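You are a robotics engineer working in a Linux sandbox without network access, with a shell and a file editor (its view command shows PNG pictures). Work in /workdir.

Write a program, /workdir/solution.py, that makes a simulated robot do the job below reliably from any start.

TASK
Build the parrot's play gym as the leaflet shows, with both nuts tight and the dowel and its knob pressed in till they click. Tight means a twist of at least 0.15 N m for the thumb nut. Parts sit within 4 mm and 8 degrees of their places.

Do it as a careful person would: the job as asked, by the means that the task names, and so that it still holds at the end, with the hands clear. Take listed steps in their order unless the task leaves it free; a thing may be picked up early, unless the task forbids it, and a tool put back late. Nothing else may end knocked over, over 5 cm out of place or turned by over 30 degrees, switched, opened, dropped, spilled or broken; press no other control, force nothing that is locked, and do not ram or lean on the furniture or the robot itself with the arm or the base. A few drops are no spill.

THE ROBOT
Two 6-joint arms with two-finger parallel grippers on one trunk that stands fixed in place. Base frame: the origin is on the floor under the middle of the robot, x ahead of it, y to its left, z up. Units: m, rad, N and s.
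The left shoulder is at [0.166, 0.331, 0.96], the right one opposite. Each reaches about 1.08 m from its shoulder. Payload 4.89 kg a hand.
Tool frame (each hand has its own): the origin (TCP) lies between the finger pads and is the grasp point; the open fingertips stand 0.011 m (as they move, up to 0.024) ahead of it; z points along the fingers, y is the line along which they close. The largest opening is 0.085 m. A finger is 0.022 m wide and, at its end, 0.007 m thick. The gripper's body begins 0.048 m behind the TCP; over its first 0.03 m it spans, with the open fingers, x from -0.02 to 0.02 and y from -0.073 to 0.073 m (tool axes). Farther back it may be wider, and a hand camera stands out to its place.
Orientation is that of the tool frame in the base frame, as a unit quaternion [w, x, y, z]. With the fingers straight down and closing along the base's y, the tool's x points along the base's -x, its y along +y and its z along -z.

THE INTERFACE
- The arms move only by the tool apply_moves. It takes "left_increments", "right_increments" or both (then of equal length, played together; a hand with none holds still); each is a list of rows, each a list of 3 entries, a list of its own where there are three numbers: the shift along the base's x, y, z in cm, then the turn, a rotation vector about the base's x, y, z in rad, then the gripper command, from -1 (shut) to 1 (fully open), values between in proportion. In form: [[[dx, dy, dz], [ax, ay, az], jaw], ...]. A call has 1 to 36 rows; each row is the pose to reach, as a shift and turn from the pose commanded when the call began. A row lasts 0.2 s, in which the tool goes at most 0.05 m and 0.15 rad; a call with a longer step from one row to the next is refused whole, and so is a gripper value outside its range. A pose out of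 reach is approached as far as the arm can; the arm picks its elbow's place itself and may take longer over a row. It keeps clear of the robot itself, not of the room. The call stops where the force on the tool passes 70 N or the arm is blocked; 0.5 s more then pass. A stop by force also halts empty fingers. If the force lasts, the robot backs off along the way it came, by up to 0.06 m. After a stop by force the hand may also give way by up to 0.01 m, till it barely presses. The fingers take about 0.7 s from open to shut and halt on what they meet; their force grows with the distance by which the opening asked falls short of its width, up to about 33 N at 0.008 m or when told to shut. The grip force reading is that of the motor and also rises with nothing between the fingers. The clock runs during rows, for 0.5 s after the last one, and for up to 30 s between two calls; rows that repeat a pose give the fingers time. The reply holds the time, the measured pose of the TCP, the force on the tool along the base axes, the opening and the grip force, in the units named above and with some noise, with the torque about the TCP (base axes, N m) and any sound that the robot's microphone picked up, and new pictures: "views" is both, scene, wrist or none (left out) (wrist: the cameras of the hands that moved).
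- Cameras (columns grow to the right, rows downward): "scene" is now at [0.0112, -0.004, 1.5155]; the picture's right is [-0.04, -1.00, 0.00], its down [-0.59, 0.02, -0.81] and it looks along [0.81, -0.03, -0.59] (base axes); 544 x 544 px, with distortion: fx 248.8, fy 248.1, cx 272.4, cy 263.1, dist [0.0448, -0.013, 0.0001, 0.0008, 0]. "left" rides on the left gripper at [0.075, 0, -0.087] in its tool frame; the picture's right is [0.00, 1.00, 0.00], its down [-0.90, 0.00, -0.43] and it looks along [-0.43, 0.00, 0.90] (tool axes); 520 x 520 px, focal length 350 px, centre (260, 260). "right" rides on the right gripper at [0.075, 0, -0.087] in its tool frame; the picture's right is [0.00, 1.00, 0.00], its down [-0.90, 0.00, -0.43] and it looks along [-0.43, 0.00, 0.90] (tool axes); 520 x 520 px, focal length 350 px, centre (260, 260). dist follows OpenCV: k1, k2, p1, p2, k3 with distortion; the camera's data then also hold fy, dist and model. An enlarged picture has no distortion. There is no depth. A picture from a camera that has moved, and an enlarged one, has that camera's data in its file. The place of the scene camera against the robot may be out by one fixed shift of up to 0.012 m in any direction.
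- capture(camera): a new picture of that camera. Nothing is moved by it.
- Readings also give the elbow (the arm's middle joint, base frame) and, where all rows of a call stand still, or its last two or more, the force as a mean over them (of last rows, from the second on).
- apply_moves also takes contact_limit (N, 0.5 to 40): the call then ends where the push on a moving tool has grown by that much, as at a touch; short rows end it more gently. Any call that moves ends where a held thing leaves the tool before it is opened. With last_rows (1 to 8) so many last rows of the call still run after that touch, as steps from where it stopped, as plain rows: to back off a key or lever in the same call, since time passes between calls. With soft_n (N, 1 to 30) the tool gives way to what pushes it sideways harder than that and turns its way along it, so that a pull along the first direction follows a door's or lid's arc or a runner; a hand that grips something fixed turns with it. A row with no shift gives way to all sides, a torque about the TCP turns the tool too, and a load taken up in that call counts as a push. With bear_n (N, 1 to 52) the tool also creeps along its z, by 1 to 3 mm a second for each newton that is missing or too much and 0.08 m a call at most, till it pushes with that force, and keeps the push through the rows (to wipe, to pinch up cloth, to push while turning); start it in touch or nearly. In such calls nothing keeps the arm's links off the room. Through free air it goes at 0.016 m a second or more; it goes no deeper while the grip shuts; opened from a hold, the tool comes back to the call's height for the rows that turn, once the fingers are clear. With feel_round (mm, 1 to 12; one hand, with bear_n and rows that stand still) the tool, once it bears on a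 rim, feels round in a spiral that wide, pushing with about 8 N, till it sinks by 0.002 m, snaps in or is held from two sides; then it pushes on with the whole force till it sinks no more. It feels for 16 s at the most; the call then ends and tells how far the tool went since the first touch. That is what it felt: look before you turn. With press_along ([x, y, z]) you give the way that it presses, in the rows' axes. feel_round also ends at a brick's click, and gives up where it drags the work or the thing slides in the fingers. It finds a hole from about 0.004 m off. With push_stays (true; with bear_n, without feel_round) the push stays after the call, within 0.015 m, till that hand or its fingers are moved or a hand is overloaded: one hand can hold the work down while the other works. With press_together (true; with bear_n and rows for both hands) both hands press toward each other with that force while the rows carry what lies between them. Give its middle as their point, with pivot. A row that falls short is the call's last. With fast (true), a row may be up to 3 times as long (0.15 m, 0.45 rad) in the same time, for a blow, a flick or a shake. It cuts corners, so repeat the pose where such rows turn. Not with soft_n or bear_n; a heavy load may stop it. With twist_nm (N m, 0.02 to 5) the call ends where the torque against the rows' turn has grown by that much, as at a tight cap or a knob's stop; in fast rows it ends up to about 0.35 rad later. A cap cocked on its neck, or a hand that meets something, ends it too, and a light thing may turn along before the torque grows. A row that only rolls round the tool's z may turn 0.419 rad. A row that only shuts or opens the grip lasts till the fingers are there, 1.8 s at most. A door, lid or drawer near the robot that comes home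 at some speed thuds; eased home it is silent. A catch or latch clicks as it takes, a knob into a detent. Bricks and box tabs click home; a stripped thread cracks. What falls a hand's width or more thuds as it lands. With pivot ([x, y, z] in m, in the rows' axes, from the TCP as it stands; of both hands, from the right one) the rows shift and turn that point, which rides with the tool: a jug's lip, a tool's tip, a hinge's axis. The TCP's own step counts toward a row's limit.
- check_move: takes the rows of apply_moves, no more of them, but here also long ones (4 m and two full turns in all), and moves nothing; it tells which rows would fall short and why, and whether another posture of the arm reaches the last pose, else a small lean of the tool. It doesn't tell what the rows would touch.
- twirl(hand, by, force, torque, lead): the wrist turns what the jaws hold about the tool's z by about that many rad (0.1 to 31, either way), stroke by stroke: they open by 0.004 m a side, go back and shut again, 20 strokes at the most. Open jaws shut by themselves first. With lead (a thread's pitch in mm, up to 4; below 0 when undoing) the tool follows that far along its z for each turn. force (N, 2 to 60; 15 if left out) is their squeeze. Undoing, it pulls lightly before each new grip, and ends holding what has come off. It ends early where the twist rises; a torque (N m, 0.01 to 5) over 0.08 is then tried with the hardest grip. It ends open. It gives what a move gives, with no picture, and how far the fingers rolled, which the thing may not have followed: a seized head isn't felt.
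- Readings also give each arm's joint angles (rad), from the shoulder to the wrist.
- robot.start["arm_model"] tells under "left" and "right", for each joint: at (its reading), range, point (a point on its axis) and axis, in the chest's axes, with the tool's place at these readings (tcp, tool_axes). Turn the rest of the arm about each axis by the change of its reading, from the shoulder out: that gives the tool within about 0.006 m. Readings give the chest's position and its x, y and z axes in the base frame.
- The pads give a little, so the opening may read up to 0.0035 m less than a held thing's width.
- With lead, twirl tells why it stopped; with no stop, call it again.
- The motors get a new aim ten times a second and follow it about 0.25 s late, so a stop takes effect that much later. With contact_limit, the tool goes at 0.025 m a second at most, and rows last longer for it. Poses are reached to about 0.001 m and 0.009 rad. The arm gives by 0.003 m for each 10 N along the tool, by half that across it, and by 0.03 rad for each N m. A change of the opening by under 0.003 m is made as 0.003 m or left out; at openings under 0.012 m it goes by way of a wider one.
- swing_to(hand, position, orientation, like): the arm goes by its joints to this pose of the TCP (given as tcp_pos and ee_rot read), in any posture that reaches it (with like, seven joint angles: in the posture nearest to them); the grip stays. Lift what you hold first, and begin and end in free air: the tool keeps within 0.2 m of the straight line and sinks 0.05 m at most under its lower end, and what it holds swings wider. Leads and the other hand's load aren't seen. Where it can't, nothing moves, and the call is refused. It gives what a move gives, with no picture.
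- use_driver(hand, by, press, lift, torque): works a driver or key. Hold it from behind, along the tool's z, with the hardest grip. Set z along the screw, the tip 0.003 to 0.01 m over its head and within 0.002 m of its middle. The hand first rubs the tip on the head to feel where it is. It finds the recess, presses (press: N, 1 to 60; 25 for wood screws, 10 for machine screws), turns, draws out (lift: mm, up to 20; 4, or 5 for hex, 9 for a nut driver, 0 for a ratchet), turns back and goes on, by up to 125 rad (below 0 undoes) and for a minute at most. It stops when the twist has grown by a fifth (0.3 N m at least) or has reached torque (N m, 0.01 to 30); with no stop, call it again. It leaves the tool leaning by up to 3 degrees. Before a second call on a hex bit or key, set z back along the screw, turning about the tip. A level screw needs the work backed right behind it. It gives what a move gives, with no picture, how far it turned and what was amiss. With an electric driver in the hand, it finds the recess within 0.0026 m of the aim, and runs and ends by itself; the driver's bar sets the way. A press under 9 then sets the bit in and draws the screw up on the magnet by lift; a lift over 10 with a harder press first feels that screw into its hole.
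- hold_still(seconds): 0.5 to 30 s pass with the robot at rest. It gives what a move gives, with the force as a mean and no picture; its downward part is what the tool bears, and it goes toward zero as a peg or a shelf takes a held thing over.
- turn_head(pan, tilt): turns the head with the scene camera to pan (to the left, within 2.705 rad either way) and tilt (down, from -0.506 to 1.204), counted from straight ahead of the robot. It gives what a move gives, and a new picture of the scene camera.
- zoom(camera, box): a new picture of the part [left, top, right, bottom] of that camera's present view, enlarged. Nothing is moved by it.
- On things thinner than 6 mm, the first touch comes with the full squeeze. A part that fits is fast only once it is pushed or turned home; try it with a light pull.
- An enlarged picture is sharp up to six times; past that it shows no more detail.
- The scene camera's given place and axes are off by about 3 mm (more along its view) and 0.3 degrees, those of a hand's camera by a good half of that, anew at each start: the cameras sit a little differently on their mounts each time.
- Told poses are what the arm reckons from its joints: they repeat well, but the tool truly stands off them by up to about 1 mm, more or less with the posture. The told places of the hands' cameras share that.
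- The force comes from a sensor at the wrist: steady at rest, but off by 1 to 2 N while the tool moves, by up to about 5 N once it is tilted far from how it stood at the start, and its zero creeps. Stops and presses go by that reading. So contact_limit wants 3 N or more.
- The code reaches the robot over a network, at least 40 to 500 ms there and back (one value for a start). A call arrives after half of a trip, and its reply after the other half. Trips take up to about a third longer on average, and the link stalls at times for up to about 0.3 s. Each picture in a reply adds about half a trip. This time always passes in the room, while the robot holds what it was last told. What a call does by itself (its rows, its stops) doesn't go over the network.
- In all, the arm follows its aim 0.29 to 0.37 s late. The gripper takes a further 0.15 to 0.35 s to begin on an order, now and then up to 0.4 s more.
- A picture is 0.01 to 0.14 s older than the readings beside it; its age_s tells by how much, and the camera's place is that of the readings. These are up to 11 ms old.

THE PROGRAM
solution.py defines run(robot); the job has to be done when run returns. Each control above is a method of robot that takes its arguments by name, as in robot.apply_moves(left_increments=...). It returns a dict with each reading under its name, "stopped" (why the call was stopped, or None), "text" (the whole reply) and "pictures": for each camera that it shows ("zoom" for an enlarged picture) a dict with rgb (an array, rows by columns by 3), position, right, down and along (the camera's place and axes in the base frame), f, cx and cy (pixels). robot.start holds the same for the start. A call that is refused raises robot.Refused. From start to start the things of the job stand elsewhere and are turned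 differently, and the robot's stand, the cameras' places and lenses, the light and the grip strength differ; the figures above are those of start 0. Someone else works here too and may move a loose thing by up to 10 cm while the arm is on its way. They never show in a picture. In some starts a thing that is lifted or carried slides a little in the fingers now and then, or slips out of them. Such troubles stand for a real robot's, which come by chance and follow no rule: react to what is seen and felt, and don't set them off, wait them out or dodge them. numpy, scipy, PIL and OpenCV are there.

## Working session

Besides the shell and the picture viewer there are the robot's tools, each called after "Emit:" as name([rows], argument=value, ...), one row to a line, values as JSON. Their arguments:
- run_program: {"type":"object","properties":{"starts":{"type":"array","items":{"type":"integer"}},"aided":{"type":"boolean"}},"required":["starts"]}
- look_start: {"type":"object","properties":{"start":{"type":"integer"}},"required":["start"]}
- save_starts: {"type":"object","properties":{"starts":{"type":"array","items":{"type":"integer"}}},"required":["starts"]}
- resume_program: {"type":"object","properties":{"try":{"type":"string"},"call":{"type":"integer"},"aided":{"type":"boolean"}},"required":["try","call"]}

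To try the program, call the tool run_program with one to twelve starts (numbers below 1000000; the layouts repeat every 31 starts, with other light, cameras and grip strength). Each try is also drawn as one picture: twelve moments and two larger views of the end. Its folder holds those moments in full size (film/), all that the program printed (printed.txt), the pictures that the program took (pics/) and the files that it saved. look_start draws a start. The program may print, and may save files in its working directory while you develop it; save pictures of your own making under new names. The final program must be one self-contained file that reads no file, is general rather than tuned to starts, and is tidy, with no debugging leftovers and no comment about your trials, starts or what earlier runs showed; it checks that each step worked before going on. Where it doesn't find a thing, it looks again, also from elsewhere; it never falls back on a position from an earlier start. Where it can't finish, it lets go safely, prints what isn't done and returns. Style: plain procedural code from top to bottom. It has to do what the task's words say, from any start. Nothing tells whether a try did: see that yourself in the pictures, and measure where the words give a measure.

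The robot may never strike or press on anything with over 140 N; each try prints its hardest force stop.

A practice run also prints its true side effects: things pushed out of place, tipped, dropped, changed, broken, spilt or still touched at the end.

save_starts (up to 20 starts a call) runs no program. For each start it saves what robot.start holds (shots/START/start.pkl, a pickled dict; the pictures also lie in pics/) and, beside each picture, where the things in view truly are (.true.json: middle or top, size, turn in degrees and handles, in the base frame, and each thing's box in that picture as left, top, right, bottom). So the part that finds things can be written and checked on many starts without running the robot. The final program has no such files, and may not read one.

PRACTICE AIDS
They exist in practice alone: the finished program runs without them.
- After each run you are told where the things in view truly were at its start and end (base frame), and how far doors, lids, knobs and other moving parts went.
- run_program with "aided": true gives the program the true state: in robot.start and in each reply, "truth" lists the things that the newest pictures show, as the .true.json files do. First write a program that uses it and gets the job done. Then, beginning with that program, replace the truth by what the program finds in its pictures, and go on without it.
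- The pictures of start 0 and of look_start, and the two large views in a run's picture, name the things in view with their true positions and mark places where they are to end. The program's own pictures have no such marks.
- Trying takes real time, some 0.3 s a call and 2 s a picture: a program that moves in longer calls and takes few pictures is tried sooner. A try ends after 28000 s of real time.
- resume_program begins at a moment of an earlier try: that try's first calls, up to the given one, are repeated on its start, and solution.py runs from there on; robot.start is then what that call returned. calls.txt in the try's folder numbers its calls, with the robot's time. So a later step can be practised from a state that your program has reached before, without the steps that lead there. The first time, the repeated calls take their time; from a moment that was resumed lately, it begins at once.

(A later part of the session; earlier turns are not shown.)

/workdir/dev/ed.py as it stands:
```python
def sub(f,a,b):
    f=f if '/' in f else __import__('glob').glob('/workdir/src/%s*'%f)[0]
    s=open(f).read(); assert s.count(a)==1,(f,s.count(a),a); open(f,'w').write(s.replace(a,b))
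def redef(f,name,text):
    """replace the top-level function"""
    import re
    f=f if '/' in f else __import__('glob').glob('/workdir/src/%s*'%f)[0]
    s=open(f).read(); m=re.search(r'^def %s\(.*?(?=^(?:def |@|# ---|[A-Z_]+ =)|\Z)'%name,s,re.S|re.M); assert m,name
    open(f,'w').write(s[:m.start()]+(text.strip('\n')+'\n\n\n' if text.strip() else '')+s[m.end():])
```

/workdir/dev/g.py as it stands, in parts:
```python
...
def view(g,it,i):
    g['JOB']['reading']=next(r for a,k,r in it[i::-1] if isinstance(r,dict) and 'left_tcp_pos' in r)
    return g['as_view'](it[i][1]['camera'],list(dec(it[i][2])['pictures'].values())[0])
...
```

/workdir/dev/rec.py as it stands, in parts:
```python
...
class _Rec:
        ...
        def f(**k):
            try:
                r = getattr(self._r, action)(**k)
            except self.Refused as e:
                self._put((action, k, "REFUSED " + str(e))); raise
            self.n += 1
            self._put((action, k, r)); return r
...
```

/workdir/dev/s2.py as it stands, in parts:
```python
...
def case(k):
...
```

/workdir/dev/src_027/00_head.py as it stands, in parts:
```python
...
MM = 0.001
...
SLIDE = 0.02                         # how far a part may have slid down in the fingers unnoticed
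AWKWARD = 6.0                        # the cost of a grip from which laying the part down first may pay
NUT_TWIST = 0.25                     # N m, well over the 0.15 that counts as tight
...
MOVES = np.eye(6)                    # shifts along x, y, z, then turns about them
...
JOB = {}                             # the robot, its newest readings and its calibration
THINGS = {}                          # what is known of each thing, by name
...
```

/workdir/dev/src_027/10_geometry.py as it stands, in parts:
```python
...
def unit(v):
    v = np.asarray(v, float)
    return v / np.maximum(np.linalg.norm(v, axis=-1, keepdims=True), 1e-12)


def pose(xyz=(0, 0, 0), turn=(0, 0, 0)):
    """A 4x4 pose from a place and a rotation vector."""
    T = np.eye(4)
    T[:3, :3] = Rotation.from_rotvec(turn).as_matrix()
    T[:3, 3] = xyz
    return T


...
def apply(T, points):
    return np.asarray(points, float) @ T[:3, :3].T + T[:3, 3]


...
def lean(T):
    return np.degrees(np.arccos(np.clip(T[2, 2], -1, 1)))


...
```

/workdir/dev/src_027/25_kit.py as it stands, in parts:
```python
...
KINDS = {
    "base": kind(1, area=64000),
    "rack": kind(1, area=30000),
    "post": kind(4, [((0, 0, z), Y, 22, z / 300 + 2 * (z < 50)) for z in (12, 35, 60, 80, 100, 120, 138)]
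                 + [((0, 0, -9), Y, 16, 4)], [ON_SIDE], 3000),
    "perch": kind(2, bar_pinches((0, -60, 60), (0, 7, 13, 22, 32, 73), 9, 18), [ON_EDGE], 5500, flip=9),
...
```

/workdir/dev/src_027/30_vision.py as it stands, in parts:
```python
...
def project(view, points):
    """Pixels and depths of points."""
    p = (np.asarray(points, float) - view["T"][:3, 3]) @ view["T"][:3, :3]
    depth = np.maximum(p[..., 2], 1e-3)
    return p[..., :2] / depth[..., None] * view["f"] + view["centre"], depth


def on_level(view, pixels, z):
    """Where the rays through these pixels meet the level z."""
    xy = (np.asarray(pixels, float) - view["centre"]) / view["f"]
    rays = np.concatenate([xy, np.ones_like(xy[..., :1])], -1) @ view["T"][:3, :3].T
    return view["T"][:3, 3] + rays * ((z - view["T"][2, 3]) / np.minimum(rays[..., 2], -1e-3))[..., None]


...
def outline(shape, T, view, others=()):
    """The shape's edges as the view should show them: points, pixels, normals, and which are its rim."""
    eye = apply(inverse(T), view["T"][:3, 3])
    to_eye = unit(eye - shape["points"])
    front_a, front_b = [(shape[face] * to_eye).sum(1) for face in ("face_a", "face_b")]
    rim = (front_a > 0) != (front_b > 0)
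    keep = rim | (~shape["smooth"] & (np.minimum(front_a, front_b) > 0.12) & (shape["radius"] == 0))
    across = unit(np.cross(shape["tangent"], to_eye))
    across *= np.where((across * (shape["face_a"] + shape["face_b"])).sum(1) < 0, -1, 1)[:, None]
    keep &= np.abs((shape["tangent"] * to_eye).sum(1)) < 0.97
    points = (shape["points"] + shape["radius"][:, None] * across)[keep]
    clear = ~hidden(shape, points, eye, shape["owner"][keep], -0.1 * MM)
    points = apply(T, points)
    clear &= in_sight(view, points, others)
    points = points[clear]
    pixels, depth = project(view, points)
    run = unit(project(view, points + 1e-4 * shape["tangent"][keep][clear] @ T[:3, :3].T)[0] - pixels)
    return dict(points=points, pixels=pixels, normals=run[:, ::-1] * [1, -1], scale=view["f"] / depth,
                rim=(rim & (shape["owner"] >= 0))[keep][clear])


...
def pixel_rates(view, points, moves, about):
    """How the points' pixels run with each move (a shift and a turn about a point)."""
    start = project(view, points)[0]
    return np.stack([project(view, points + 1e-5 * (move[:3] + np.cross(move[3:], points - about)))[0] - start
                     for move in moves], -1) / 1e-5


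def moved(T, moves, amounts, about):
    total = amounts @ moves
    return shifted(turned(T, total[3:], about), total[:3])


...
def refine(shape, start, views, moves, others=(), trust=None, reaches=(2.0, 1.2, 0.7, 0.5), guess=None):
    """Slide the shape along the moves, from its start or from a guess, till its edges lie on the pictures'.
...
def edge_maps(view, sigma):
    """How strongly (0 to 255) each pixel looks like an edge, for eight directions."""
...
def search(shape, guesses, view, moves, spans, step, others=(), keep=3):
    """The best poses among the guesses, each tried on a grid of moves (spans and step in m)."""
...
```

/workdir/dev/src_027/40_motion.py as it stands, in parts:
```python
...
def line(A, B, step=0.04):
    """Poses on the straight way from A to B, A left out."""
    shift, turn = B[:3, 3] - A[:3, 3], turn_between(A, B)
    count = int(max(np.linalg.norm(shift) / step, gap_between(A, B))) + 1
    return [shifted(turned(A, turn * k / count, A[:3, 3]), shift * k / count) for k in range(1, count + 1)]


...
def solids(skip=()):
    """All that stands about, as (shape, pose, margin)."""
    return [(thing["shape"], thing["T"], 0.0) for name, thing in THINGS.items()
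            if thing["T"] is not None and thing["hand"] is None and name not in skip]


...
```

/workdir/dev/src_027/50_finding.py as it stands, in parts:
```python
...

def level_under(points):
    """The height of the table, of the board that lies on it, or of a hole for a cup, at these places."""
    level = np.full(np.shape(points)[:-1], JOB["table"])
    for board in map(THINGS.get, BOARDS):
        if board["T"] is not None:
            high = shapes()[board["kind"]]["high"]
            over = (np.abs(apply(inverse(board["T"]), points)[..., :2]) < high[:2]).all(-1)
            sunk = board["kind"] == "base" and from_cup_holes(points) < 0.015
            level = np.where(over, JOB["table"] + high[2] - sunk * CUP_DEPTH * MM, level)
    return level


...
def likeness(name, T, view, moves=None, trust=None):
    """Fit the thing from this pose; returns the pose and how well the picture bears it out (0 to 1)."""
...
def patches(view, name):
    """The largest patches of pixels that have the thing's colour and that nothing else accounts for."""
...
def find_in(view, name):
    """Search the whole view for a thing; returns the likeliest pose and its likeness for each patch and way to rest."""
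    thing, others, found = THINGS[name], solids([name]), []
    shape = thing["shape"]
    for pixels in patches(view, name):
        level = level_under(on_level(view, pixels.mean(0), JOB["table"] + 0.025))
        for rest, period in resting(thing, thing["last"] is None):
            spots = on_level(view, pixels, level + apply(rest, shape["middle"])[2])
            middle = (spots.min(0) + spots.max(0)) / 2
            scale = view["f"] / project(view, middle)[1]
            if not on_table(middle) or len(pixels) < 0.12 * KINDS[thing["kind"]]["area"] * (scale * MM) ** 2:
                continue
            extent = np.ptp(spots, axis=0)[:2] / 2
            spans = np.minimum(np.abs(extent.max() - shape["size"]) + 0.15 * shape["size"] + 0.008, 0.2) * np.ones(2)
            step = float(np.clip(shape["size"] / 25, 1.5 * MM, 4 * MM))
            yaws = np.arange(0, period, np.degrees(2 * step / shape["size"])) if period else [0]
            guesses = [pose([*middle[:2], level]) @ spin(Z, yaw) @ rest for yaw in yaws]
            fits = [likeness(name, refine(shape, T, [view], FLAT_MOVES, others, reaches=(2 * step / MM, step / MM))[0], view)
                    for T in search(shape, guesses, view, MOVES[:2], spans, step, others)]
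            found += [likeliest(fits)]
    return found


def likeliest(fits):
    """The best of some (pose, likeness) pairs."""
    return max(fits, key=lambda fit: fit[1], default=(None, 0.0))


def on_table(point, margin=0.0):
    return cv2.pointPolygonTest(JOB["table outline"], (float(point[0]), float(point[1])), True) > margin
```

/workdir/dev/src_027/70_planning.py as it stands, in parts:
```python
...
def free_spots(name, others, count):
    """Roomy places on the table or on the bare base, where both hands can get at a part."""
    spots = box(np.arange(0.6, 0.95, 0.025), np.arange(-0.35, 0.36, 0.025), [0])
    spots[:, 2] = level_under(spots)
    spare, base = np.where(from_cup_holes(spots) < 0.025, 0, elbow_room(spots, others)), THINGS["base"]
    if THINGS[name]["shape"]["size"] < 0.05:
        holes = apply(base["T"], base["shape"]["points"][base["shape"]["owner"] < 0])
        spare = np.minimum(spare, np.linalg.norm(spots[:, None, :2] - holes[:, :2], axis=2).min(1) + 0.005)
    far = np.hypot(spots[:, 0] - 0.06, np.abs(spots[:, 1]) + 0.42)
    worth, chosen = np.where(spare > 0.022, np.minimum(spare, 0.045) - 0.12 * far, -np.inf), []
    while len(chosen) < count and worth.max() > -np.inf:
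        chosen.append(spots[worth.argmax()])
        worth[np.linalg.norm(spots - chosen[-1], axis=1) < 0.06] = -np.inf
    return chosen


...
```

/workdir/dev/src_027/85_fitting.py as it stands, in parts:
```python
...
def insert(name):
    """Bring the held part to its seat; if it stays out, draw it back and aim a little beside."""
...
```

View /workdir/dev/a.png

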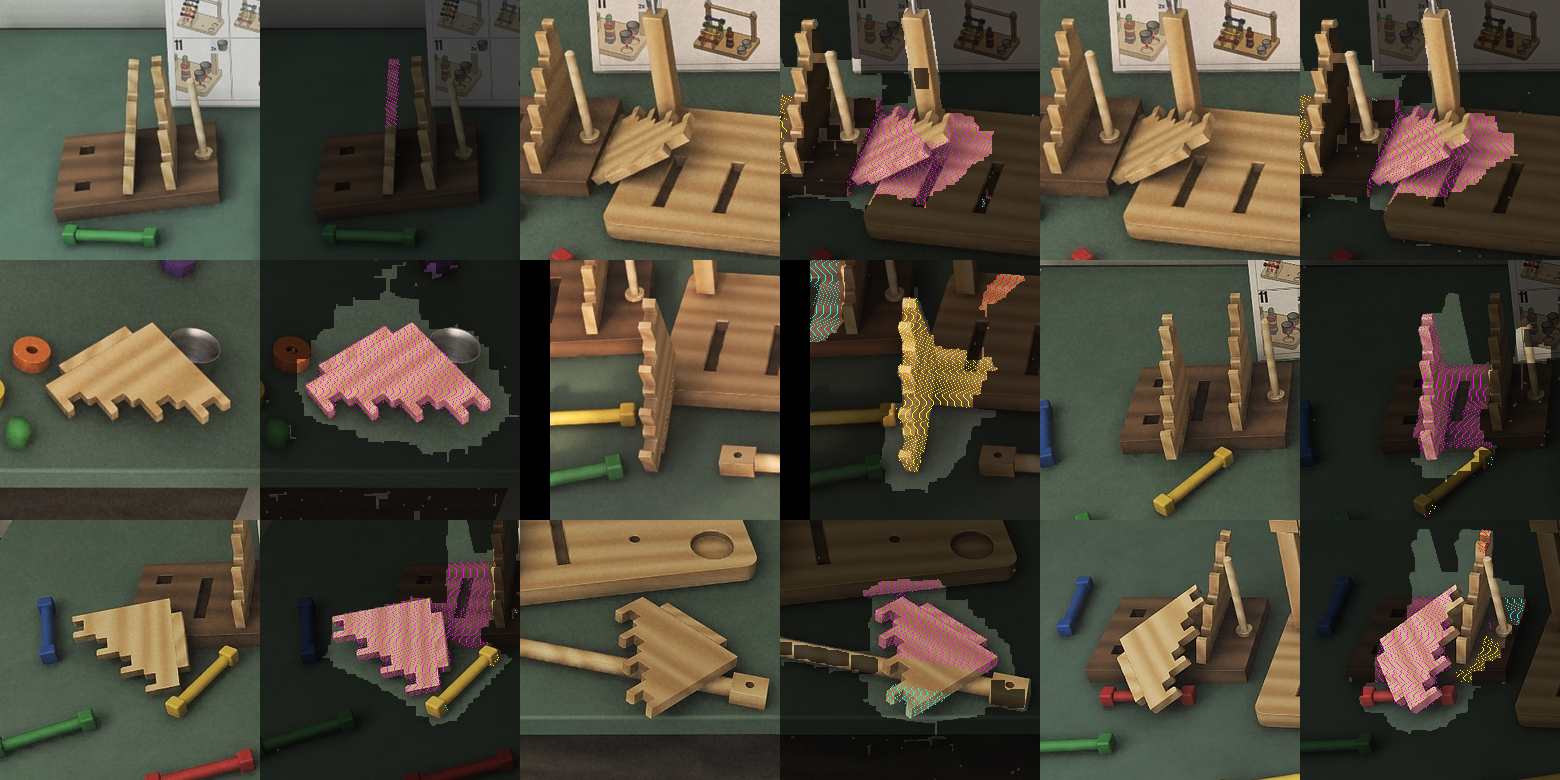

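```bash
cd /workdir; cat > dev/s3.py <<'EOF'
import sys,time; sys.path.insert(0,'dev')
from s2 import *
SRC='''
def find_tumbled(view, name, N=3000, K=40, c=None):
    thing, others, found = THINGS[name], solids([name]), []
    shape = thing["shape"]
    for pixels in patches(view, name):
        middle = on_level(view, pixels.mean(0), JOB["table"] + 0.025)
        if not on_table(middle) or len(pixels) < 0.3 * KINDS[thing["kind"]]["area"] * (view["f"] / project(view, middle)[1] * MM) ** 2:
            continue
        guesses = []
        for turn in Rotation.random(N, 0):
            height = level_under(middle) - turn.apply(shape["cloud"] - shape["middle"])[:, 2].min()
            guesses.append(pose(on_level(view, pixels.mean(0), height), turn.as_rotvec()) @ pose(-shape["middle"]))
        rough = search(shape, guesses, view, MOVES[:2], (0.06, 0.06), 4 * MM, (), K)
        moves = MOVES[[0, 1, 3, 4, 5]]
        fine = [U for T in rough for U in search(shape, [T], view, moves, (0.005, 0.005, 0.012, 0.012, 0.012), 2.5 * MM, others, 1)]
        fits = [likeness(name, refine(shape, T, [view], moves, others, reaches=(4, 2.5))[0], view, moves) for T in fine]
        found.append((likeliest(fits), len(pixels), [(k, round(f[1], 2), int(np.linalg.norm(project(view, apply(f[0], shape["middle"]))[0] - project(view, c)[0])), int(lean(f[0]))) for k, f in sorted(enumerate(fits), key=lambda p: -p[1][1])[:4]]))
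    return found
'''
for k in map(int,sys.argv[1:]):
    g,name,tiles,c,tilt=case(k); exec(SRC,g)
    print('case',k,c,tilt)
    for v in tiles:
        t=time.time()
        for (T,s),n,top in g['find_tumbled'](v,name,c=c): print('  ',n,g['_m'](name,T),'%.2f'%s,top)
        print('   -- %.0fs'%(time.time()-t))
EOF
export OMP_NUM_THREADS=1; python dev/s3.py 0 1 3 5 > /tmp/a.txt 2>&1 & python dev/s3.py 6 7 8 10 > /tmp/b.txt 2>&1; wait; cat /tmp/a.txt /tmp/b.txt | sed 's/np.float64//g'
```

```text
case 0 [0.933 0.354 0.814] 12
   -- 0s
   1015 (978 362 815 y-164 l24) 0.97 [(37, (0.97), 23, 24), (12, (0.97), 42, 71), (11, (0.97), 0, 72), (7, (0.96), 19, 124)]
   -- 17s
   801 (1015 371 815 y46 l72) 0.97 [(15, (0.97), 37, 71), (14, (0.96), 15, 126), (20, (0.96), 15, 127), (35, (0.96), 20, 24)]
   -- 15s
case 1 [0.902 0.273 0.781] 93
   -- 0s
   8669 (759 309 825 y-90 l132) 0.73 [(13, (0.73), 90, 132), (25, (0.72), 90, 89), (0, (0.7), 75, 108), (7, (0.7), 73, 105)]
   4280 (918 432 813 y156 l80) 0.84 [(17, (0.84), 148, 79), (8, (0.79), 197, 115), (36, (0.78), 182, 102), (9, (0.77), 84, 106)]
   -- 34s
   4421 (802 229 822 y-28 l126) 0.81 [(23, (0.81), 30, 126), (17, (0.77), 21, 55), (9, (0.76), 30, 87), (13, (0.75), 82, 47)]
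   3687 (773 442 817 y-103 l48) 0.81 [(2, (0.81), 172, 48), (18, (0.79), 159, 106), (24, (0.75), 71, 89), (11, (0.72), 71, 178)]
   -- 35s
case 3 [ 0.688 -0.265  0.764] 90
   11133 (687 -265 764 y-65 l89) 0.94 [(29, (0.94), 0, 89), (0, (0.92), 0, 90), (4, (0.91), 0, 90), (25, (0.82), 0, 88)]
   -- 18s
   4540 (918 435 813 y152 l78) 0.80 [(13, (0.8), 690, 77), (29, (0.78), 732, 79), (0, (0.76), 696, 73), (1, (0.75), 693, 111)]
   382 (785 376 802 y-148 l73) 0.95 [(16, (0.95), 648, 72), (36, (0.75), 539, 70), (38, (0.68), 651, 72), (12, (0.67), 530, 175)]
   -- 36s
   3955 (773 439 817 y-107 l50) 0.86 [(2, (0.86), 604, 49), (22, (0.77), 584, 85), (17, (0.77), 567, 132), (1, (0.75), 578, 107)]
   -- 18s
case 5 [0.711 0.172 0.815] 21
   -- 0s
   7594 (768 224 821 y76 l126) 0.83 [(18, (0.83), 63, 125), (12, (0.78), 107, 129), (2, (0.75), 108, 75), (9, (0.75), 119, 76)]
   2168 (909 301 814 y144 l71) 0.81 [(7, (0.81), 156, 70), (27, (0.7), 142, 7), (4, (0.7), 139, 91), (5, (0.67), 142, 12)]
   757 (865 61 826 y-85 l129) 0.83 [(10, (0.83), 163, 128), (0, (0.81), 177, 69), (19, (0.76), 172, 111), (20, (0.75), 186, 122)]
   -- 53s
   6709 (768 225 821 y76 l127) 0.74 [(20, (0.74), 59, 126), (16, (0.67), 52, 115), (15, (0.65), 55, 65), (37, (0.59), 28, 108)]
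   3368 (908 304 814 y147 l72) 0.77 [(19, (0.77), 144, 71), (23, (0.76), 130, 3), (4, (0.73), 129, 0), (21, (0.72), 143, 114)]
   -- 35s
case 6 [0.88  0.318 0.827] 0
   223 (1268 -99 772 y178 l85) 0.71 [(8, (0.71), 356, 85), (20, (0.12), 360, 168), (12, (0.07), 396, 17), (4, (0.06), 392, 37)]
   -- 17s
   2624 (938 301 813 y156 l77) 0.80 [(7, (0.8), 36, 77), (22, (0.77), 72, 169), (2, (0.71), 74, 142), (27, (0.71), 73, 45)]
   505 (1163 -77 795 y23 l94) 0.45 [(10, (0.45), 374, 94), (38, (0.31), 395, 152), (22, (0.29), 391, 102), (23, (0.28), 382, 98)]
   281 (1163 -77 795 y24 l94) 0.46 [(15, (0.46), 374, 94), (26, (0.45), 357, 102), (39, (0.39), 386, 90), (27, (0.34), 384, 97)]
   -- 47s
   6089 (926 247 828 y3 l2) 0.79 [(8, (0.79), 70, 2), (5, (0.76), 66, 124), (31, (0.76), 68, 49), (6, (0.75), 71, 5)]
   -- 18s
case 7 [0.841 0.373 0.762] 93
   226 (1268 -99 772 y179 l85) 0.72 [(8, (0.72), 420, 85), (37, (0.32), 416, 91), (34, (0.13), 424, 159), (14, (0.11), 425, 165)]
   -- 16s
   2752 (938 297 813 y152 l75) 0.84 [(8, (0.84), 121, 75), (3, (0.81), 123, 73), (12, (0.69), 147, 169), (28, (0.69), 150, 50)]
   500 (1163 -77 795 y23 l94) 0.45 [(10, (0.45), 443, 94), (34, (0.42), 459, 83), (19, (0.29), 460, 105), (39, (0.21), 467, 168)]
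   280 (1076 -134 809 y176 l13) 0.45 [(35, (0.45), 479, 12), (25, (0.44), 424, 102), (10, (0.4), 444, 98), (39, (0.38), 452, 90)]
   -- 50s
   10543 (852 280 825 y-177 l19) 0.71 [(32, (0.71), 85, 19), (2, (0.71), 44, 68), (0, (0.69), 1, 93), (8, (0.67), 1, 94)]
   -- 19s
case 8 [ 0.674 -0.054  0.761] 81
   1448 (665 -87 809 y97 l67) 0.61 [(15, (0.61), 41, 67), (22, (0.6), 22, 95), (27, (0.58), 52, 102), (31, (0.46), 54, 88)]
   234 (1269 -100 772 y178 l85) 0.72 [(8, (0.72), 296, 85), (33, (0.33), 287, 97), (15, (0.16), 291, 162), (35, (0.1), 291, 150)]
   -- 31s
   6504 (714 -55 811 y-67 l132) 0.90 [(1, (0.9), 66, 132), (17, (0.9), 66, 129), (13, (0.89), 71, 127), (6, (0.89), 67, 84)]
   3965 (946 279 808 y162 l80) 0.85 [(25, (0.85), 368, 79), (4, (0.84), 350, 75), (36, (0.8), 355, 79), (1, (0.75), 383, 125)]
   1230 (647 34 789 y-91 l133) 0.84 [(36, (0.84), 92, 133), (1, (0.76), 75, 136), (24, (0.74), 67, 139), (13, (0.73), 77, 89)]
   503 (1163 -77 795 y23 l94) 0.46 [(12, (0.46), 301, 94), (36, (0.32), 312, 156), (21, (0.24), 300, 103), (22, (0.21), 303, 98)]
   347 (940 252 814 y154 l76) 0.82 [(0, (0.82), 351, 75), (13, (0.82), 282, 129), (33, (0.64), 343, 117), (26, (0.63), 258, 179)]
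   315 (1139 -64 771 y173 l102) 0.48 [(32, (0.48), 275, 101), (11, (0.45), 301, 94), (28, (0.39), 290, 95), (39, (0.35), 279, 93)]
   -- 105s
   3271 (946 278 808 y156 l77) 0.82 [(30, (0.82), 334, 77), (22, (0.82), 331, 73), (0, (0.74), 339, 68), (9, (0.73), 348, 121)]
   270 (861 134 830 y8 l178) 0.82 [(17, (0.82), 232, 177), (10, (0.77), 254, 134), (0, (0.76), 322, 78), (33, (0.75), 259, 92)]
   -- 36s
case 10 [0.83  0.395 0.791] 65
   -- 0s
   3732 (824 337 824 y-175 l31) 0.67 [(4, (0.67), 51, 30), (36, (0.64), 65, 109), (2, (0.64), 46, 138), (28, (0.62), 64, 81)]
   959 (814 339 835 y61 l78) 0.65 [(18, (0.65), 46, 78), (39, (0.62), 86, 148), (16, (0.57), 52, 56), (2, (0.57), 44, 96)]
   543 (883 241 822 y169 l102) 0.75 [(5, (0.75), 159, 101), (19, (0.75), 163, 170), (18, (0.72), 163, 165), (28, (0.66), 73, 118)]
   412 (980 369 812 y-176 l23) 0.74 [(29, (0.74), 112, 23), (3, (0.7), 107, 70), (2, (0.65), 107, 27), (27, (0.64), 122, 73)]
   -- 70s
   6201 (844 421 820 y-14 l128) 0.66 [(16, (0.66), 34, 127), (5, (0.65), 45, 56), (10, (0.64), 49, 72), (14, (0.63), 39, 98)]
   746 (868 360 799 y-7 l138) 0.60 [(17, (0.6), 42, 137), (13, (0.57), 42, 45), (38, (0.55), 46, 126), (19, (0.52), 40, 77)]
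   402 (908 247 825 y14 l166) 0.77 [(26, (0.77), 141, 166), (27, (0.71), 142, 166), (20, (0.66), 75, 167), (32, (0.65), 66, 19)]
   292 (980 369 812 y-176 l22) 0.67 [(33, (0.67), 97, 22), (23, (0.67), 92, 60), (3, (0.66), 101, 13), (2, (0.65), 94, 74)]
   -- 71s
```

```bash
cd /workdir; cat > dev/s3.py <<'EOF'
import sys,time; sys.path.insert(0,'dev')
from s2 import *
SRC='''
def unexplained(view, name):
    """A copy of the view without the edges that the other things account for."""
    others, known = solids([name]), np.zeros((8, *view["rgb"].shape[:2]), np.uint8)
    for k, (shape, T, _) in enumerate(others):
        edges = outline(shape, T, view, others[:k] + others[k + 1:])
        for pixel, normal, scale in zip(edges["pixels"], edges["normals"], edges["scale"]):
            run = normal[::-1] * [1, -1] * 2 * MM * scale
            way = int(np.round(np.arctan2(*normal[::-1]) * 8 / np.pi))
            for w in (way - 1, way, way + 1):
                cv2.line(known[w % 8], (pixel - run).round().astype(int), (pixel + run).round().astype(int), 1, int(2 + 3 * MM * scale))
    return known

def tumbled(view, name, pixels, known, N=3000, K=30, c=None):
    thing, others = THINGS[name], solids([name])
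    shape = thing["shape"]
    middle = on_level(view, pixels.mean(0), JOB["table"] + 0.025)
    scale = view["f"] / project(view, middle)[1]
    fine = edge_maps(view, 1.0) * (1 - known)
    def maps(sigma):
        width = int(sigma * scale) * 2 + 1
        return np.array([cv2.GaussianBlur(cv2.dilate(one, np.ones((width, width))), (0, 0), 0.6 * sigma * scale) for one in fine])
    def support(T, moves, grid, m, others, base):
        edges = outline(shape, T, view, others)
        way = np.round(np.arctan2(*edges["normals"].T[::-1]) * 8 / np.pi).astype(int) % 8
        few = np.unique(np.round(edges["pixels"] / (3 * MM * scale)) @ [8, 8000] + way, return_index=True)[1]
        if len(few) < 8: return -1e9, T
        about = apply(T, shape["middle"])
        rates = pixel_rates(view, edges["points"][few], moves, about).astype(np.float32)
        spots = (edges["pixels"][few, :, None] + 0.5 + rates @ grid.T).astype(int).clip(0, m.shape[1] - 1)
        score = m[way[few, None], spots[:, 1], spots[:, 0]].sum(0) / 255 - base * len(few)
        return score.max(), moved(T, moves, grid[score.argmax()], about)
    def mesh(*axes): return np.stack(np.meshgrid(*axes, indexing="ij"), -1).reshape(-1, len(axes)).astype(np.float32)
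    guesses = []
    for turn in Rotation.random(N, 0):
        height = level_under(middle) - turn.apply(shape["cloud"] - shape["middle"])[:, 2].min()
        guesses.append(pose(on_level(view, pixels.mean(0), height), turn.as_rotvec()) @ pose(-shape["middle"]))
    m = maps(S1 * MM); a = np.arange(-0.06, 0.061, 0.005)
    rough = sorted((support(T, MOVES[:2], mesh(a, a), m, (), B1) for T in guesses), key=lambda f: -f[0])[:K]
    moves = MOVES[[0, 1, 3, 4, 5]]
    m = maps(1.2 * MM); a = np.arange(-2, 3) * 0.0025; b = np.arange(-4, 5) * 0.04
    mid = [support(T, moves, mesh(a, a, b, b, b), m, others, B2) for _, T in rough]
    fits = [likeness(name, refine(shape, T, [view], moves, others, reaches=(4, 2.5))[0], view, moves) for _, T in mid]
    m = maps(0.8 * MM)
    ev = [support(T, moves, np.zeros((1, 5)), m, others, B2)[0] for T, _ in fits]
    return [(k, int(rough[k][0]), int(mid[k][0]), int(ev[k]), round(float(fits[k][1]), 2), int(np.linalg.norm(project(view, apply(fits[k][0], shape["middle"]))[0] - project(view, c)[0])), int(lean(fits[k][0]))) for k in np.argsort(ev)[::-1][:3].tolist()]
'''
for k in map(int,sys.argv[1:]):
    g,name,tiles,c,tilt=case(k); g.update(S1=2.5,B1=0.3,B2=0.3); exec(SRC,g)
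    print('case',k,c,tilt)
    for v in tiles:
        t=time.time(); known=g['unexplained'](v,name)
        for p in g['patches'](v,name):
            m=g['on_level'](v,p.mean(0),0.765)
            if g['on_table'](m) and len(p)>700 and np.linalg.norm(m-c)<0.2: print('  ',len(p),g['tumbled'](v,name,p,known,c=c))
        print('   -- %.0fs'%(time.time()-t))
EOF
export OMP_NUM_THREADS=1; python dev/s3.py 0 1 3 5 > /tmp/a.txt 2>&1 & python dev/s3.py 6 7 8 10 > /tmp/b.txt 2>&1; wait; cat /tmp/a.txt /tmp/b.txt | sed 's/np.float64//g' | grep -v -e '-- 0s'
```

```text
case 0 [0.933 0.354 0.814] 12
   1015 [(11, 51, 65, 81, 0.98, 6, 146), (3, 59, 85, 81, 0.98, 6, 146), (1, 63, 80, 71, 0.98, 15, 161)]
   -- 13s
   801 [(9, 53, 109, 75, 0.96, 6, 143), (2, 60, 124, 75, 0.98, 9, 158), (0, 64, 55, 71, 0.9, 7, 66)]
   -- 16s
case 1 [0.902 0.273 0.781] 93
   8669 [(0, 97, 107, 46, 0.68, 0, 92), (7, 80, 82, 40, 0.63, 0, 93), (3, 89, 80, 24, 0.61, 0, 92)]
   4280 [(14, 45, 23, 2, 0.43, 203, 90), (9, 48, 21, 2, 0.45, 198, 74), (15, 45, 13, 1, 0.55, 214, 61)]
   -- 33s
   4421 [(1, 62, 24, 17, 0.64, 9, 34), (15, 54, 35, 17, 0.74, 33, 66), (23, 52, 12, 17, 0.56, 21, 114)]
   3687 [(29, 7, 11, 13, 0.68, 107, 137), (3, 15, 30, 11, 0.48, 119, 92), (4, 15, 14, 11, 0.64, 108, 133)]
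   -- 32s
case 3 [ 0.688 -0.265  0.764] 90
   11133 [(7, 102, 180, 173, 0.94, 0, 89), (17, 78, 76, 170, 0.77, 0, 88), (28, 69, 161, 169, 0.84, 0, 88)]
   -- 19s
case 5 [0.711 0.172 0.815] 21
   7594 [(11, 74, 77, 88, 0.81, 2, 25), (7, 78, 107, 76, 0.79, 2, 25), (17, 69, 65, 67, 0.79, 2, 21)]
   -- 17s
   6709 [(15, 72, 68, 92, 0.82, 2, 24), (28, 66, 78, 84, 0.8, 2, 26), (6, 81, 102, 82, 0.79, 3, 26)]
   -- 17s
case 6 [0.88  0.318 0.827] 0
   2624 [(20, 41, 11, 8, 0.0, 47, 50), (0, 57, 15, 7, 0.53, 37, 18), (3, 49, 12, 2, 0.0, 30, 70)]
   -- 13s
   6089 [(4, 59, 57, 118, 0.91, 0, 0), (0, 104, 85, 117, 0.88, 0, 0), (6, 57, 53, 116, 0.88, 0, 0)]
   -- 17s
case 7 [0.841 0.373 0.762] 93
   2752 [(0, 58, 14, 8, 0.54, 80, 32), (13, 47, 6, 2, 0.0, 70, 123), (26, 45, 16, 2, 0.22, 63, 54)]
   -- 13s
   10543 [(4, 101, 73, 145, 0.82, 1, 93), (7, 95, 99, 137, 0.72, 1, 93), (1, 129, 77, 105, 0.67, 1, 94)]
   -- 19s
case 8 [ 0.674 -0.054  0.761] 81
   1448 [(14, 47, 27, 17, 0.09, 52, 121), (3, 52, 26, 14, 0.0, 12, 140), (16, 47, 27, 13, 0.49, 2, 66)]
   -- 12s
   6504 [(0, 93, 117, 110, 0.9, 0, 80), (6, 59, 83, 103, 0.98, 0, 80), (9, 57, 64, 98, 0.85, 0, 80)]
   1230 [(0, 89, 90, 99, 0.9, 0, 80), (25, 51, 79, 95, 0.98, 0, 80), (19, 53, 89, 88, 0.82, 0, 79)]
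   -- 36s
case 10 [0.83  0.395 0.791] 65
   3732 [(24, 56, 59, 88, 0.85, 0, 66), (9, 61, 50, 87, 0.89, 1, 64), (10, 61, 62, 87, 0.85, 0, 67)]
   959 [(22, 63, 41, 84, 0.81, 0, 67), (7, 71, 75, 84, 0.85, 0, 66), (18, 65, 54, 83, 0.85, 0, 66)]
   -- 30s
   6201 [(4, 49, 62, 134, 0.94, 1, 64), (1, 64, 87, 125, 0.85, 1, 64), (0, 83, 94, 116, 0.77, 0, 66)]
   746 [(6, 37, 53, 131, 0.94, 1, 64), (2, 62, 79, 130, 0.85, 1, 64), (0, 84, 82, 122, 0.79, 1, 64)]
   -- 36s
```

```bash
cd /workdir; cat > /tmp/e1.py <<'EOF'
import sys; sys.path.insert(0,'dev')
from ed import *
sub('30_','''    return dict(points=points, pixels=pixels, normals=run[:, ::-1] * [1, -1], scale=view["f"] / depth,
                rim=(rim & (shape["owner"] >= 0))[keep][clear])''','''    normals = tangents[:, ::-1] * [1, -1]
    return dict(points=points, pixels=pixels, normals=normals, scale=view["f"] / depth,
                directions=np.round(np.arctan2(*normals.T[::-1]) * 8 / np.pi).astype(int) % 8,
                rim=(rim & (shape["owner"] >= 0))[keep][clear])''')
sub('30_','    run = unit(project(view, points + 1e-4','    tangents = unit(project(view, points + 1e-4')
redef('30_','search','''
def grid_of(shape, moves, spans, step):
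    """All blends of the moves within their spans, a step apart (m); and how far a unit of each move shifts the shape."""
    levers = [1.0 if np.any(move[:3]) else shape["size"] for move in moves]
    axes = [np.arange(-np.ceil(span / step), np.ceil(span / step) + 1) * step / lever for span, lever in zip(spans, levers)]
    return np.stack(np.meshgrid(*axes, indexing="ij"), -1).reshape(-1, len(moves)), levers


def tally(maps, view, edges, few, moves, grid, about):
    """For each blend of moves in the grid: the sum of the edge maps under a few of the edge samples."""
    rates, sums = pixel_rates(view, edges["points"][few], moves, about).astype(np.float32), []
    for batch in np.array_split(grid.astype(np.float32), 1 + len(grid) // 1000):
        spots = (edges["pixels"][few, :, None] + 0.5 + rates @ batch.T).astype(int).clip(0, maps.shape[1] - 1)
        sums.append(maps[edges["directions"][few, None], spots[:, 1], spots[:, 0]].sum(0))
    return np.concatenate(sums) / 255


def search(shape, guesses, view, moves, spans, step, others=(), keep=3):
    """The best poses among the guesses, each tried on a grid of moves (spans and step in m)."""
    (grid, levers), results = grid_of(shape, moves, spans, step), []
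    for T in guesses:
        edges, about = outline(shape, T, view, others), apply(T, shape["middle"])
        if len(edges["points"]) < 8:
            continue
        few = np.linspace(0, len(edges["points"]) - 1, min(len(edges["points"]), 160)).astype(int)
        maps = edge_maps(view, step * view["f"] / project(view, about)[1])
        score = tally(maps, view, edges, few, moves, grid, about) / (len(few) + 10)
        for _ in range(1 + (keep - 1) // len(guesses)):
            best = grid[score.argmax()]
            results.append((score.max(), moved(T, moves, best, about)))
            score[np.linalg.norm((grid - best) * levers, axis=1) < 2.5 * step] = 0
    return [T for _, T in sorted(results, key=lambda r: -r[0])[:keep]]


def widened(maps, by):
    return np.array([cv2.dilate(one, np.ones((2 * int(by) + 1,) * 2)) for one in maps])


def stray_edges(view, others, about, slack):
    """Edge maps of what none of the solids accounts for, spread by a slack (m) as it looks about a point."""
    scale = view["f"] / project(view, about)[1]
    maps = edge_maps(view, 0.7 * MM * scale)
    known = np.zeros_like(maps)
    for k, (shape, T, _) in enumerate(others):
        edges = outline(shape, T, view, others[:k] + others[k + 1:])
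        known[(edges["directions"] + [[-1], [0], [1]]) % 8, *np.round(edges["pixels"]).astype(int).T[::-1]] = 1
    stray = widened(maps * (1 - widened(known, 1 + 1.6 * MM * scale)), slack * scale)
    return np.array([cv2.GaussianBlur(one, (0, 0), 0.6 * slack * scale) for one in stray])


def evidence(shape, T, view, maps, others, moves=MOVES[:1], grid=np.zeros((1, 1))):
    """The pose on a grid of moves at which the most outline is borne out by the maps, and by how much (m)."""
    edges, about = outline(shape, T, view, others), apply(T, shape["middle"])
    cells = np.round(edges["pixels"] * project(view, about)[1] / view["f"] / (3 * MM))
    few = np.unique(cells @ [8, 8000] + edges["directions"], return_index=True)[1]
    if len(few) < 8:
        return T, -np.inf
    score = tally(maps, view, edges, few, moves, grid, about) - 0.3 * len(few)
    return moved(T, moves, grid[score.argmax()], about), 3 * MM * score.max()
''')
sub('50_','''def level_under(points):
    """The height of the table, of the board that lies on it, or of a hole for a cup, at these places."""''','''def level_under(points, small=True):
    """The height of the table or of the board on it at these places; for a small part, also of a hole for a cup."""''')
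sub('50_','''sunk = board["kind"] == "base" and from''','''sunk = small and board["kind"] == "base" and from''')
sub('50_','''        level = level_under(on_level(view, pixels.mean(0), JOB["table"] + 0.025))
''','''        level = level_under(on_level(view, pixels.mean(0), JOB["table"] + 0.025), shape["size"] < SMALL)
''')
sub('70_','THINGS[name]["shape"]["size"] < 0.05','THINGS[name]["shape"]["size"] < SMALL')
sub('00_','AWKWARD = ','''SMALL = 0.05                         # how far a small part reaches from its middle at the most
AWKWARD = ''')
sub('50_','''def likeliest(fits):''','''def find_leaning(view, name):
    """Search the whole view for a large part that may lean any way; returns a pose and its likeness for each patch."""
    thing, others, found = THINGS[name], solids([name]), []
    shape, moves = thing["shape"], MOVES[[0, 1, 3, 4, 5]]
    wide, close = grid_of(shape, MOVES[:2], (0.06, 0.06), 0.005)[0], grid_of(shape, moves, (0.006,) * 2 + (0.012,) * 3, 0.003)[0]
    for pixels in patches(view, name)[:4]:
        middle = on_level(view, pixels.mean(0), JOB["table"] + 0.025)
        if not on_table(middle) or len(pixels) < 600 * (view["f"] / project(view, middle)[1] * MM) ** 2:
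            continue
        guesses, floor = [], level_under(middle, False)
        for turn in Rotation.random(3000, 0):
            height = floor - turn.apply(shape["cloud"] - shape["middle"])[:, 2].min()
            guesses.append(pose(on_level(view, pixels.mean(0), height), turn.as_rotvec()) @ pose(-shape["middle"]))
        blunt, sharp = [stray_edges(view, others, middle, slack) for slack in (2.5 * MM, MM)]
        rough = sorted((evidence(shape, T, view, blunt, (), MOVES[:2], wide) for T in guesses), key=lambda fit: -fit[1])
        fine = [evidence(shape, T, view, sharp, others, moves, close)[0] for T, _ in rough[:30]]
        fits = [likeness(name, refine(shape, T, [view], moves, others, reaches=(4, 2.5))[0], view, moves) for T in fine]
        found.append(max(fits, key=lambda fit: evidence(shape, fit[0], view, sharp, others)[1]))
    return found


def news_of(name, T, view):
    """How much of the part's outline at this pose lies on edges that nothing else accounts for, less what doesn't."""
    shape, others = THINGS[name]["shape"], solids([name])
    return evidence(shape, T, view, stray_edges(view, others, apply(T, shape["middle"]), MM), others)[1]


def likeliest(fits):''')
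EOF
python /tmp/e1.py; python --version; cat > dev/s4.py <<'EOF'
import sys,time; sys.path.insert(0,'dev')
from s2 import *
for k in map(int,sys.argv[1:]):
    g,name,tiles,c,tilt=case(k)
    print('case',k,c,tilt); t=time.time(); rows=[]
    for v in tiles:
        for kind,fs in (('level',g['find_in'](v,name)),('usual',[g['likeness'](name,T,v) for T in g['usual_places'](name)]),('lean',g['find_leaning'](v,name))):
            for T,s in fs:
                if s>0.22: rows.append((int(1000*g['news_of'](name,T,v)),kind,'%.2f'%s,g['_m'](name,T),int(np.linalg.norm(g['project'](v,g['apply'](T,g['THINGS'][name]['shape']['middle']))[0]-g['project'](v,c)[0]))))
    for r in sorted(rows)[::-1][:6]: print('   ',r)
    print('   -- %.0fs'%(time.time()-t), max(r[2] for r in rows))
EOF
export OMP_NUM_THREADS=1; python dev/s4.py 0 1 3 5 > /tmp/a.txt 2>&1 & python dev/s4.py 6 7 8 10 > /tmp/b.txt 2>&1; wait; cat /tmp/a.txt /tmp/b.txt
```

```text
Python 3.13.15
case 0 [0.933 0.354 0.814] 12
    (211, 'lean', '0.98', '(928 350 827 y-176 l147)', 6)
    (205, 'lean', '0.98', '(928 350 827 y-176 l147)', 5)
    (18, 'usual', '0.47', '(935 366 814 y11 l0)', 10)
    (18, 'usual', '0.47', '(935 366 814 y11 l0)', 10)
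    (-25, 'level', '0.29', '(1112 387 746 y12 l90)', 43)
   -- 31s 0.98
case 1 [0.902 0.273 0.781] 93
    (113, 'lean', '0.70', '(860 261 815 y89 l95)', 0)
    (72, 'lean', '0.77', '(821 232 834 y167 l57)', 17)
    (46, 'lean', '0.69', '(950 422 791 y-162 l133)', 107)
    (12, 'lean', '0.58', '(897 503 772 y-176 l92)', 205)
    (-18, 'level', '0.51', '(917 281 771 y115 l90)', 3)
    (-24, 'level', '0.58', '(892 256 771 y170 l90)', 16)
   -- 68s 0.77
case 3 [ 0.688 -0.265  0.764] 90
    (588, 'lean', '0.75', '(677 -261 776 y-67 l89)', 0)
    (282, 'level', '0.44', '(703 -271 746 y-56 l90)', 0)
    (36, 'lean', '0.63', '(960 424 791 y-168 l140)', 561)
    (5, 'lean', '0.52', '(893 494 790 y6 l75)', 735)
    (-33, 'level', '0.42', '(714 -283 746 y36 l90)', 11)
    (-67, 'level', '0.60', '(914 346 805 y-158 l0)', 609)
   -- 61s 0.75
case 5 [0.711 0.172 0.815] 21
    (380, 'lean', '0.80', '(688 165 841 y-5 l26)', 2)
    (212, 'lean', '0.79', '(686 164 844 y-5 l27)', 3)
    (82, 'level', '0.60', '(749 177 831 y-166 l0)', 38)
    (46, 'level', '0.61', '(749 177 831 y-166 l0)', 35)
    (17, 'level', '0.53', '(905 324 768 y-176 l90)', 140)
    (-3, 'lean', '0.45', '(897 334 806 y-24 l110)', 154)
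   -- 71s 0.80
case 6 [0.88  0.318 0.827] 0
    (322, 'lean', '0.90', '(879 318 828 y4 l0)', 0)
    (297, 'level', '0.91', '(881 319 826 y4 l0)', 0)
    (20, 'level', '0.58', '(1169 -71 746 y179 l90)', 360)
    (17, 'level', '0.30', '(1293 -116 746 y176 l90)', 401)
    (8, 'level', '0.64', '(1160 -71 746 y-93 l90)', 360)
    (8, 'level', '0.59', '(1160 -71 746 y-93 l90)', 360)
   -- 57s 0.91
case 7 [0.841 0.373 0.762] 93
    (415, 'lean', '0.82', '(833 369 768 y14 l94)', 1)
    (87, 'level', '0.50', '(850 376 767 y17 l90)', 8)
    (30, 'level', '0.51', '(849 375 767 y-73 l90)', 7)
    (21, 'level', '0.64', '(1169 -72 746 y-1 l90)', 427)
    (18, 'level', '0.59', '(1169 -71 746 y179 l90)', 427)
    (15, 'level', '0.31', '(1293 -116 746 y176 l90)', 471)
   -- 57s 0.82
case 8 [ 0.674 -0.054  0.761] 81
    (440, 'lean', '0.90', '(667 -54 769 y-137 l80)', 0)
    (439, 'lean', '0.90', '(667 -54 769 y-137 l80)', 0)
    (177, 'level', '0.42', '(686 -55 746 y-138 l90)', 0)
    (117, 'level', '0.44', '(688 -52 746 y-143 l90)', 3)
    (72, 'level', '0.35', '(679 -52 746 y-40 l90)', 6)
    (27, 'lean', '0.59', '(816 276 828 y-168 l31)', 358)
   -- 117s 0.90
case 10 [0.83  0.395 0.791] 65
    (390, 'lean', '0.94', '(841 399 782 y31 l65)', 1)
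    (388, 'lean', '0.94', '(841 399 782 y31 l65)', 1)
    (248, 'lean', '0.85', '(804 382 813 y32 l67)', 0)
    (248, 'lean', '0.85', '(804 382 813 y32 l67)', 0)
    (76, 'lean', '0.61', '(878 345 840 y175 l146)', 80)
    (72, 'lean', '0.60', '(869 343 841 y41 l115)', 66)
   -- 146s 0.94
```

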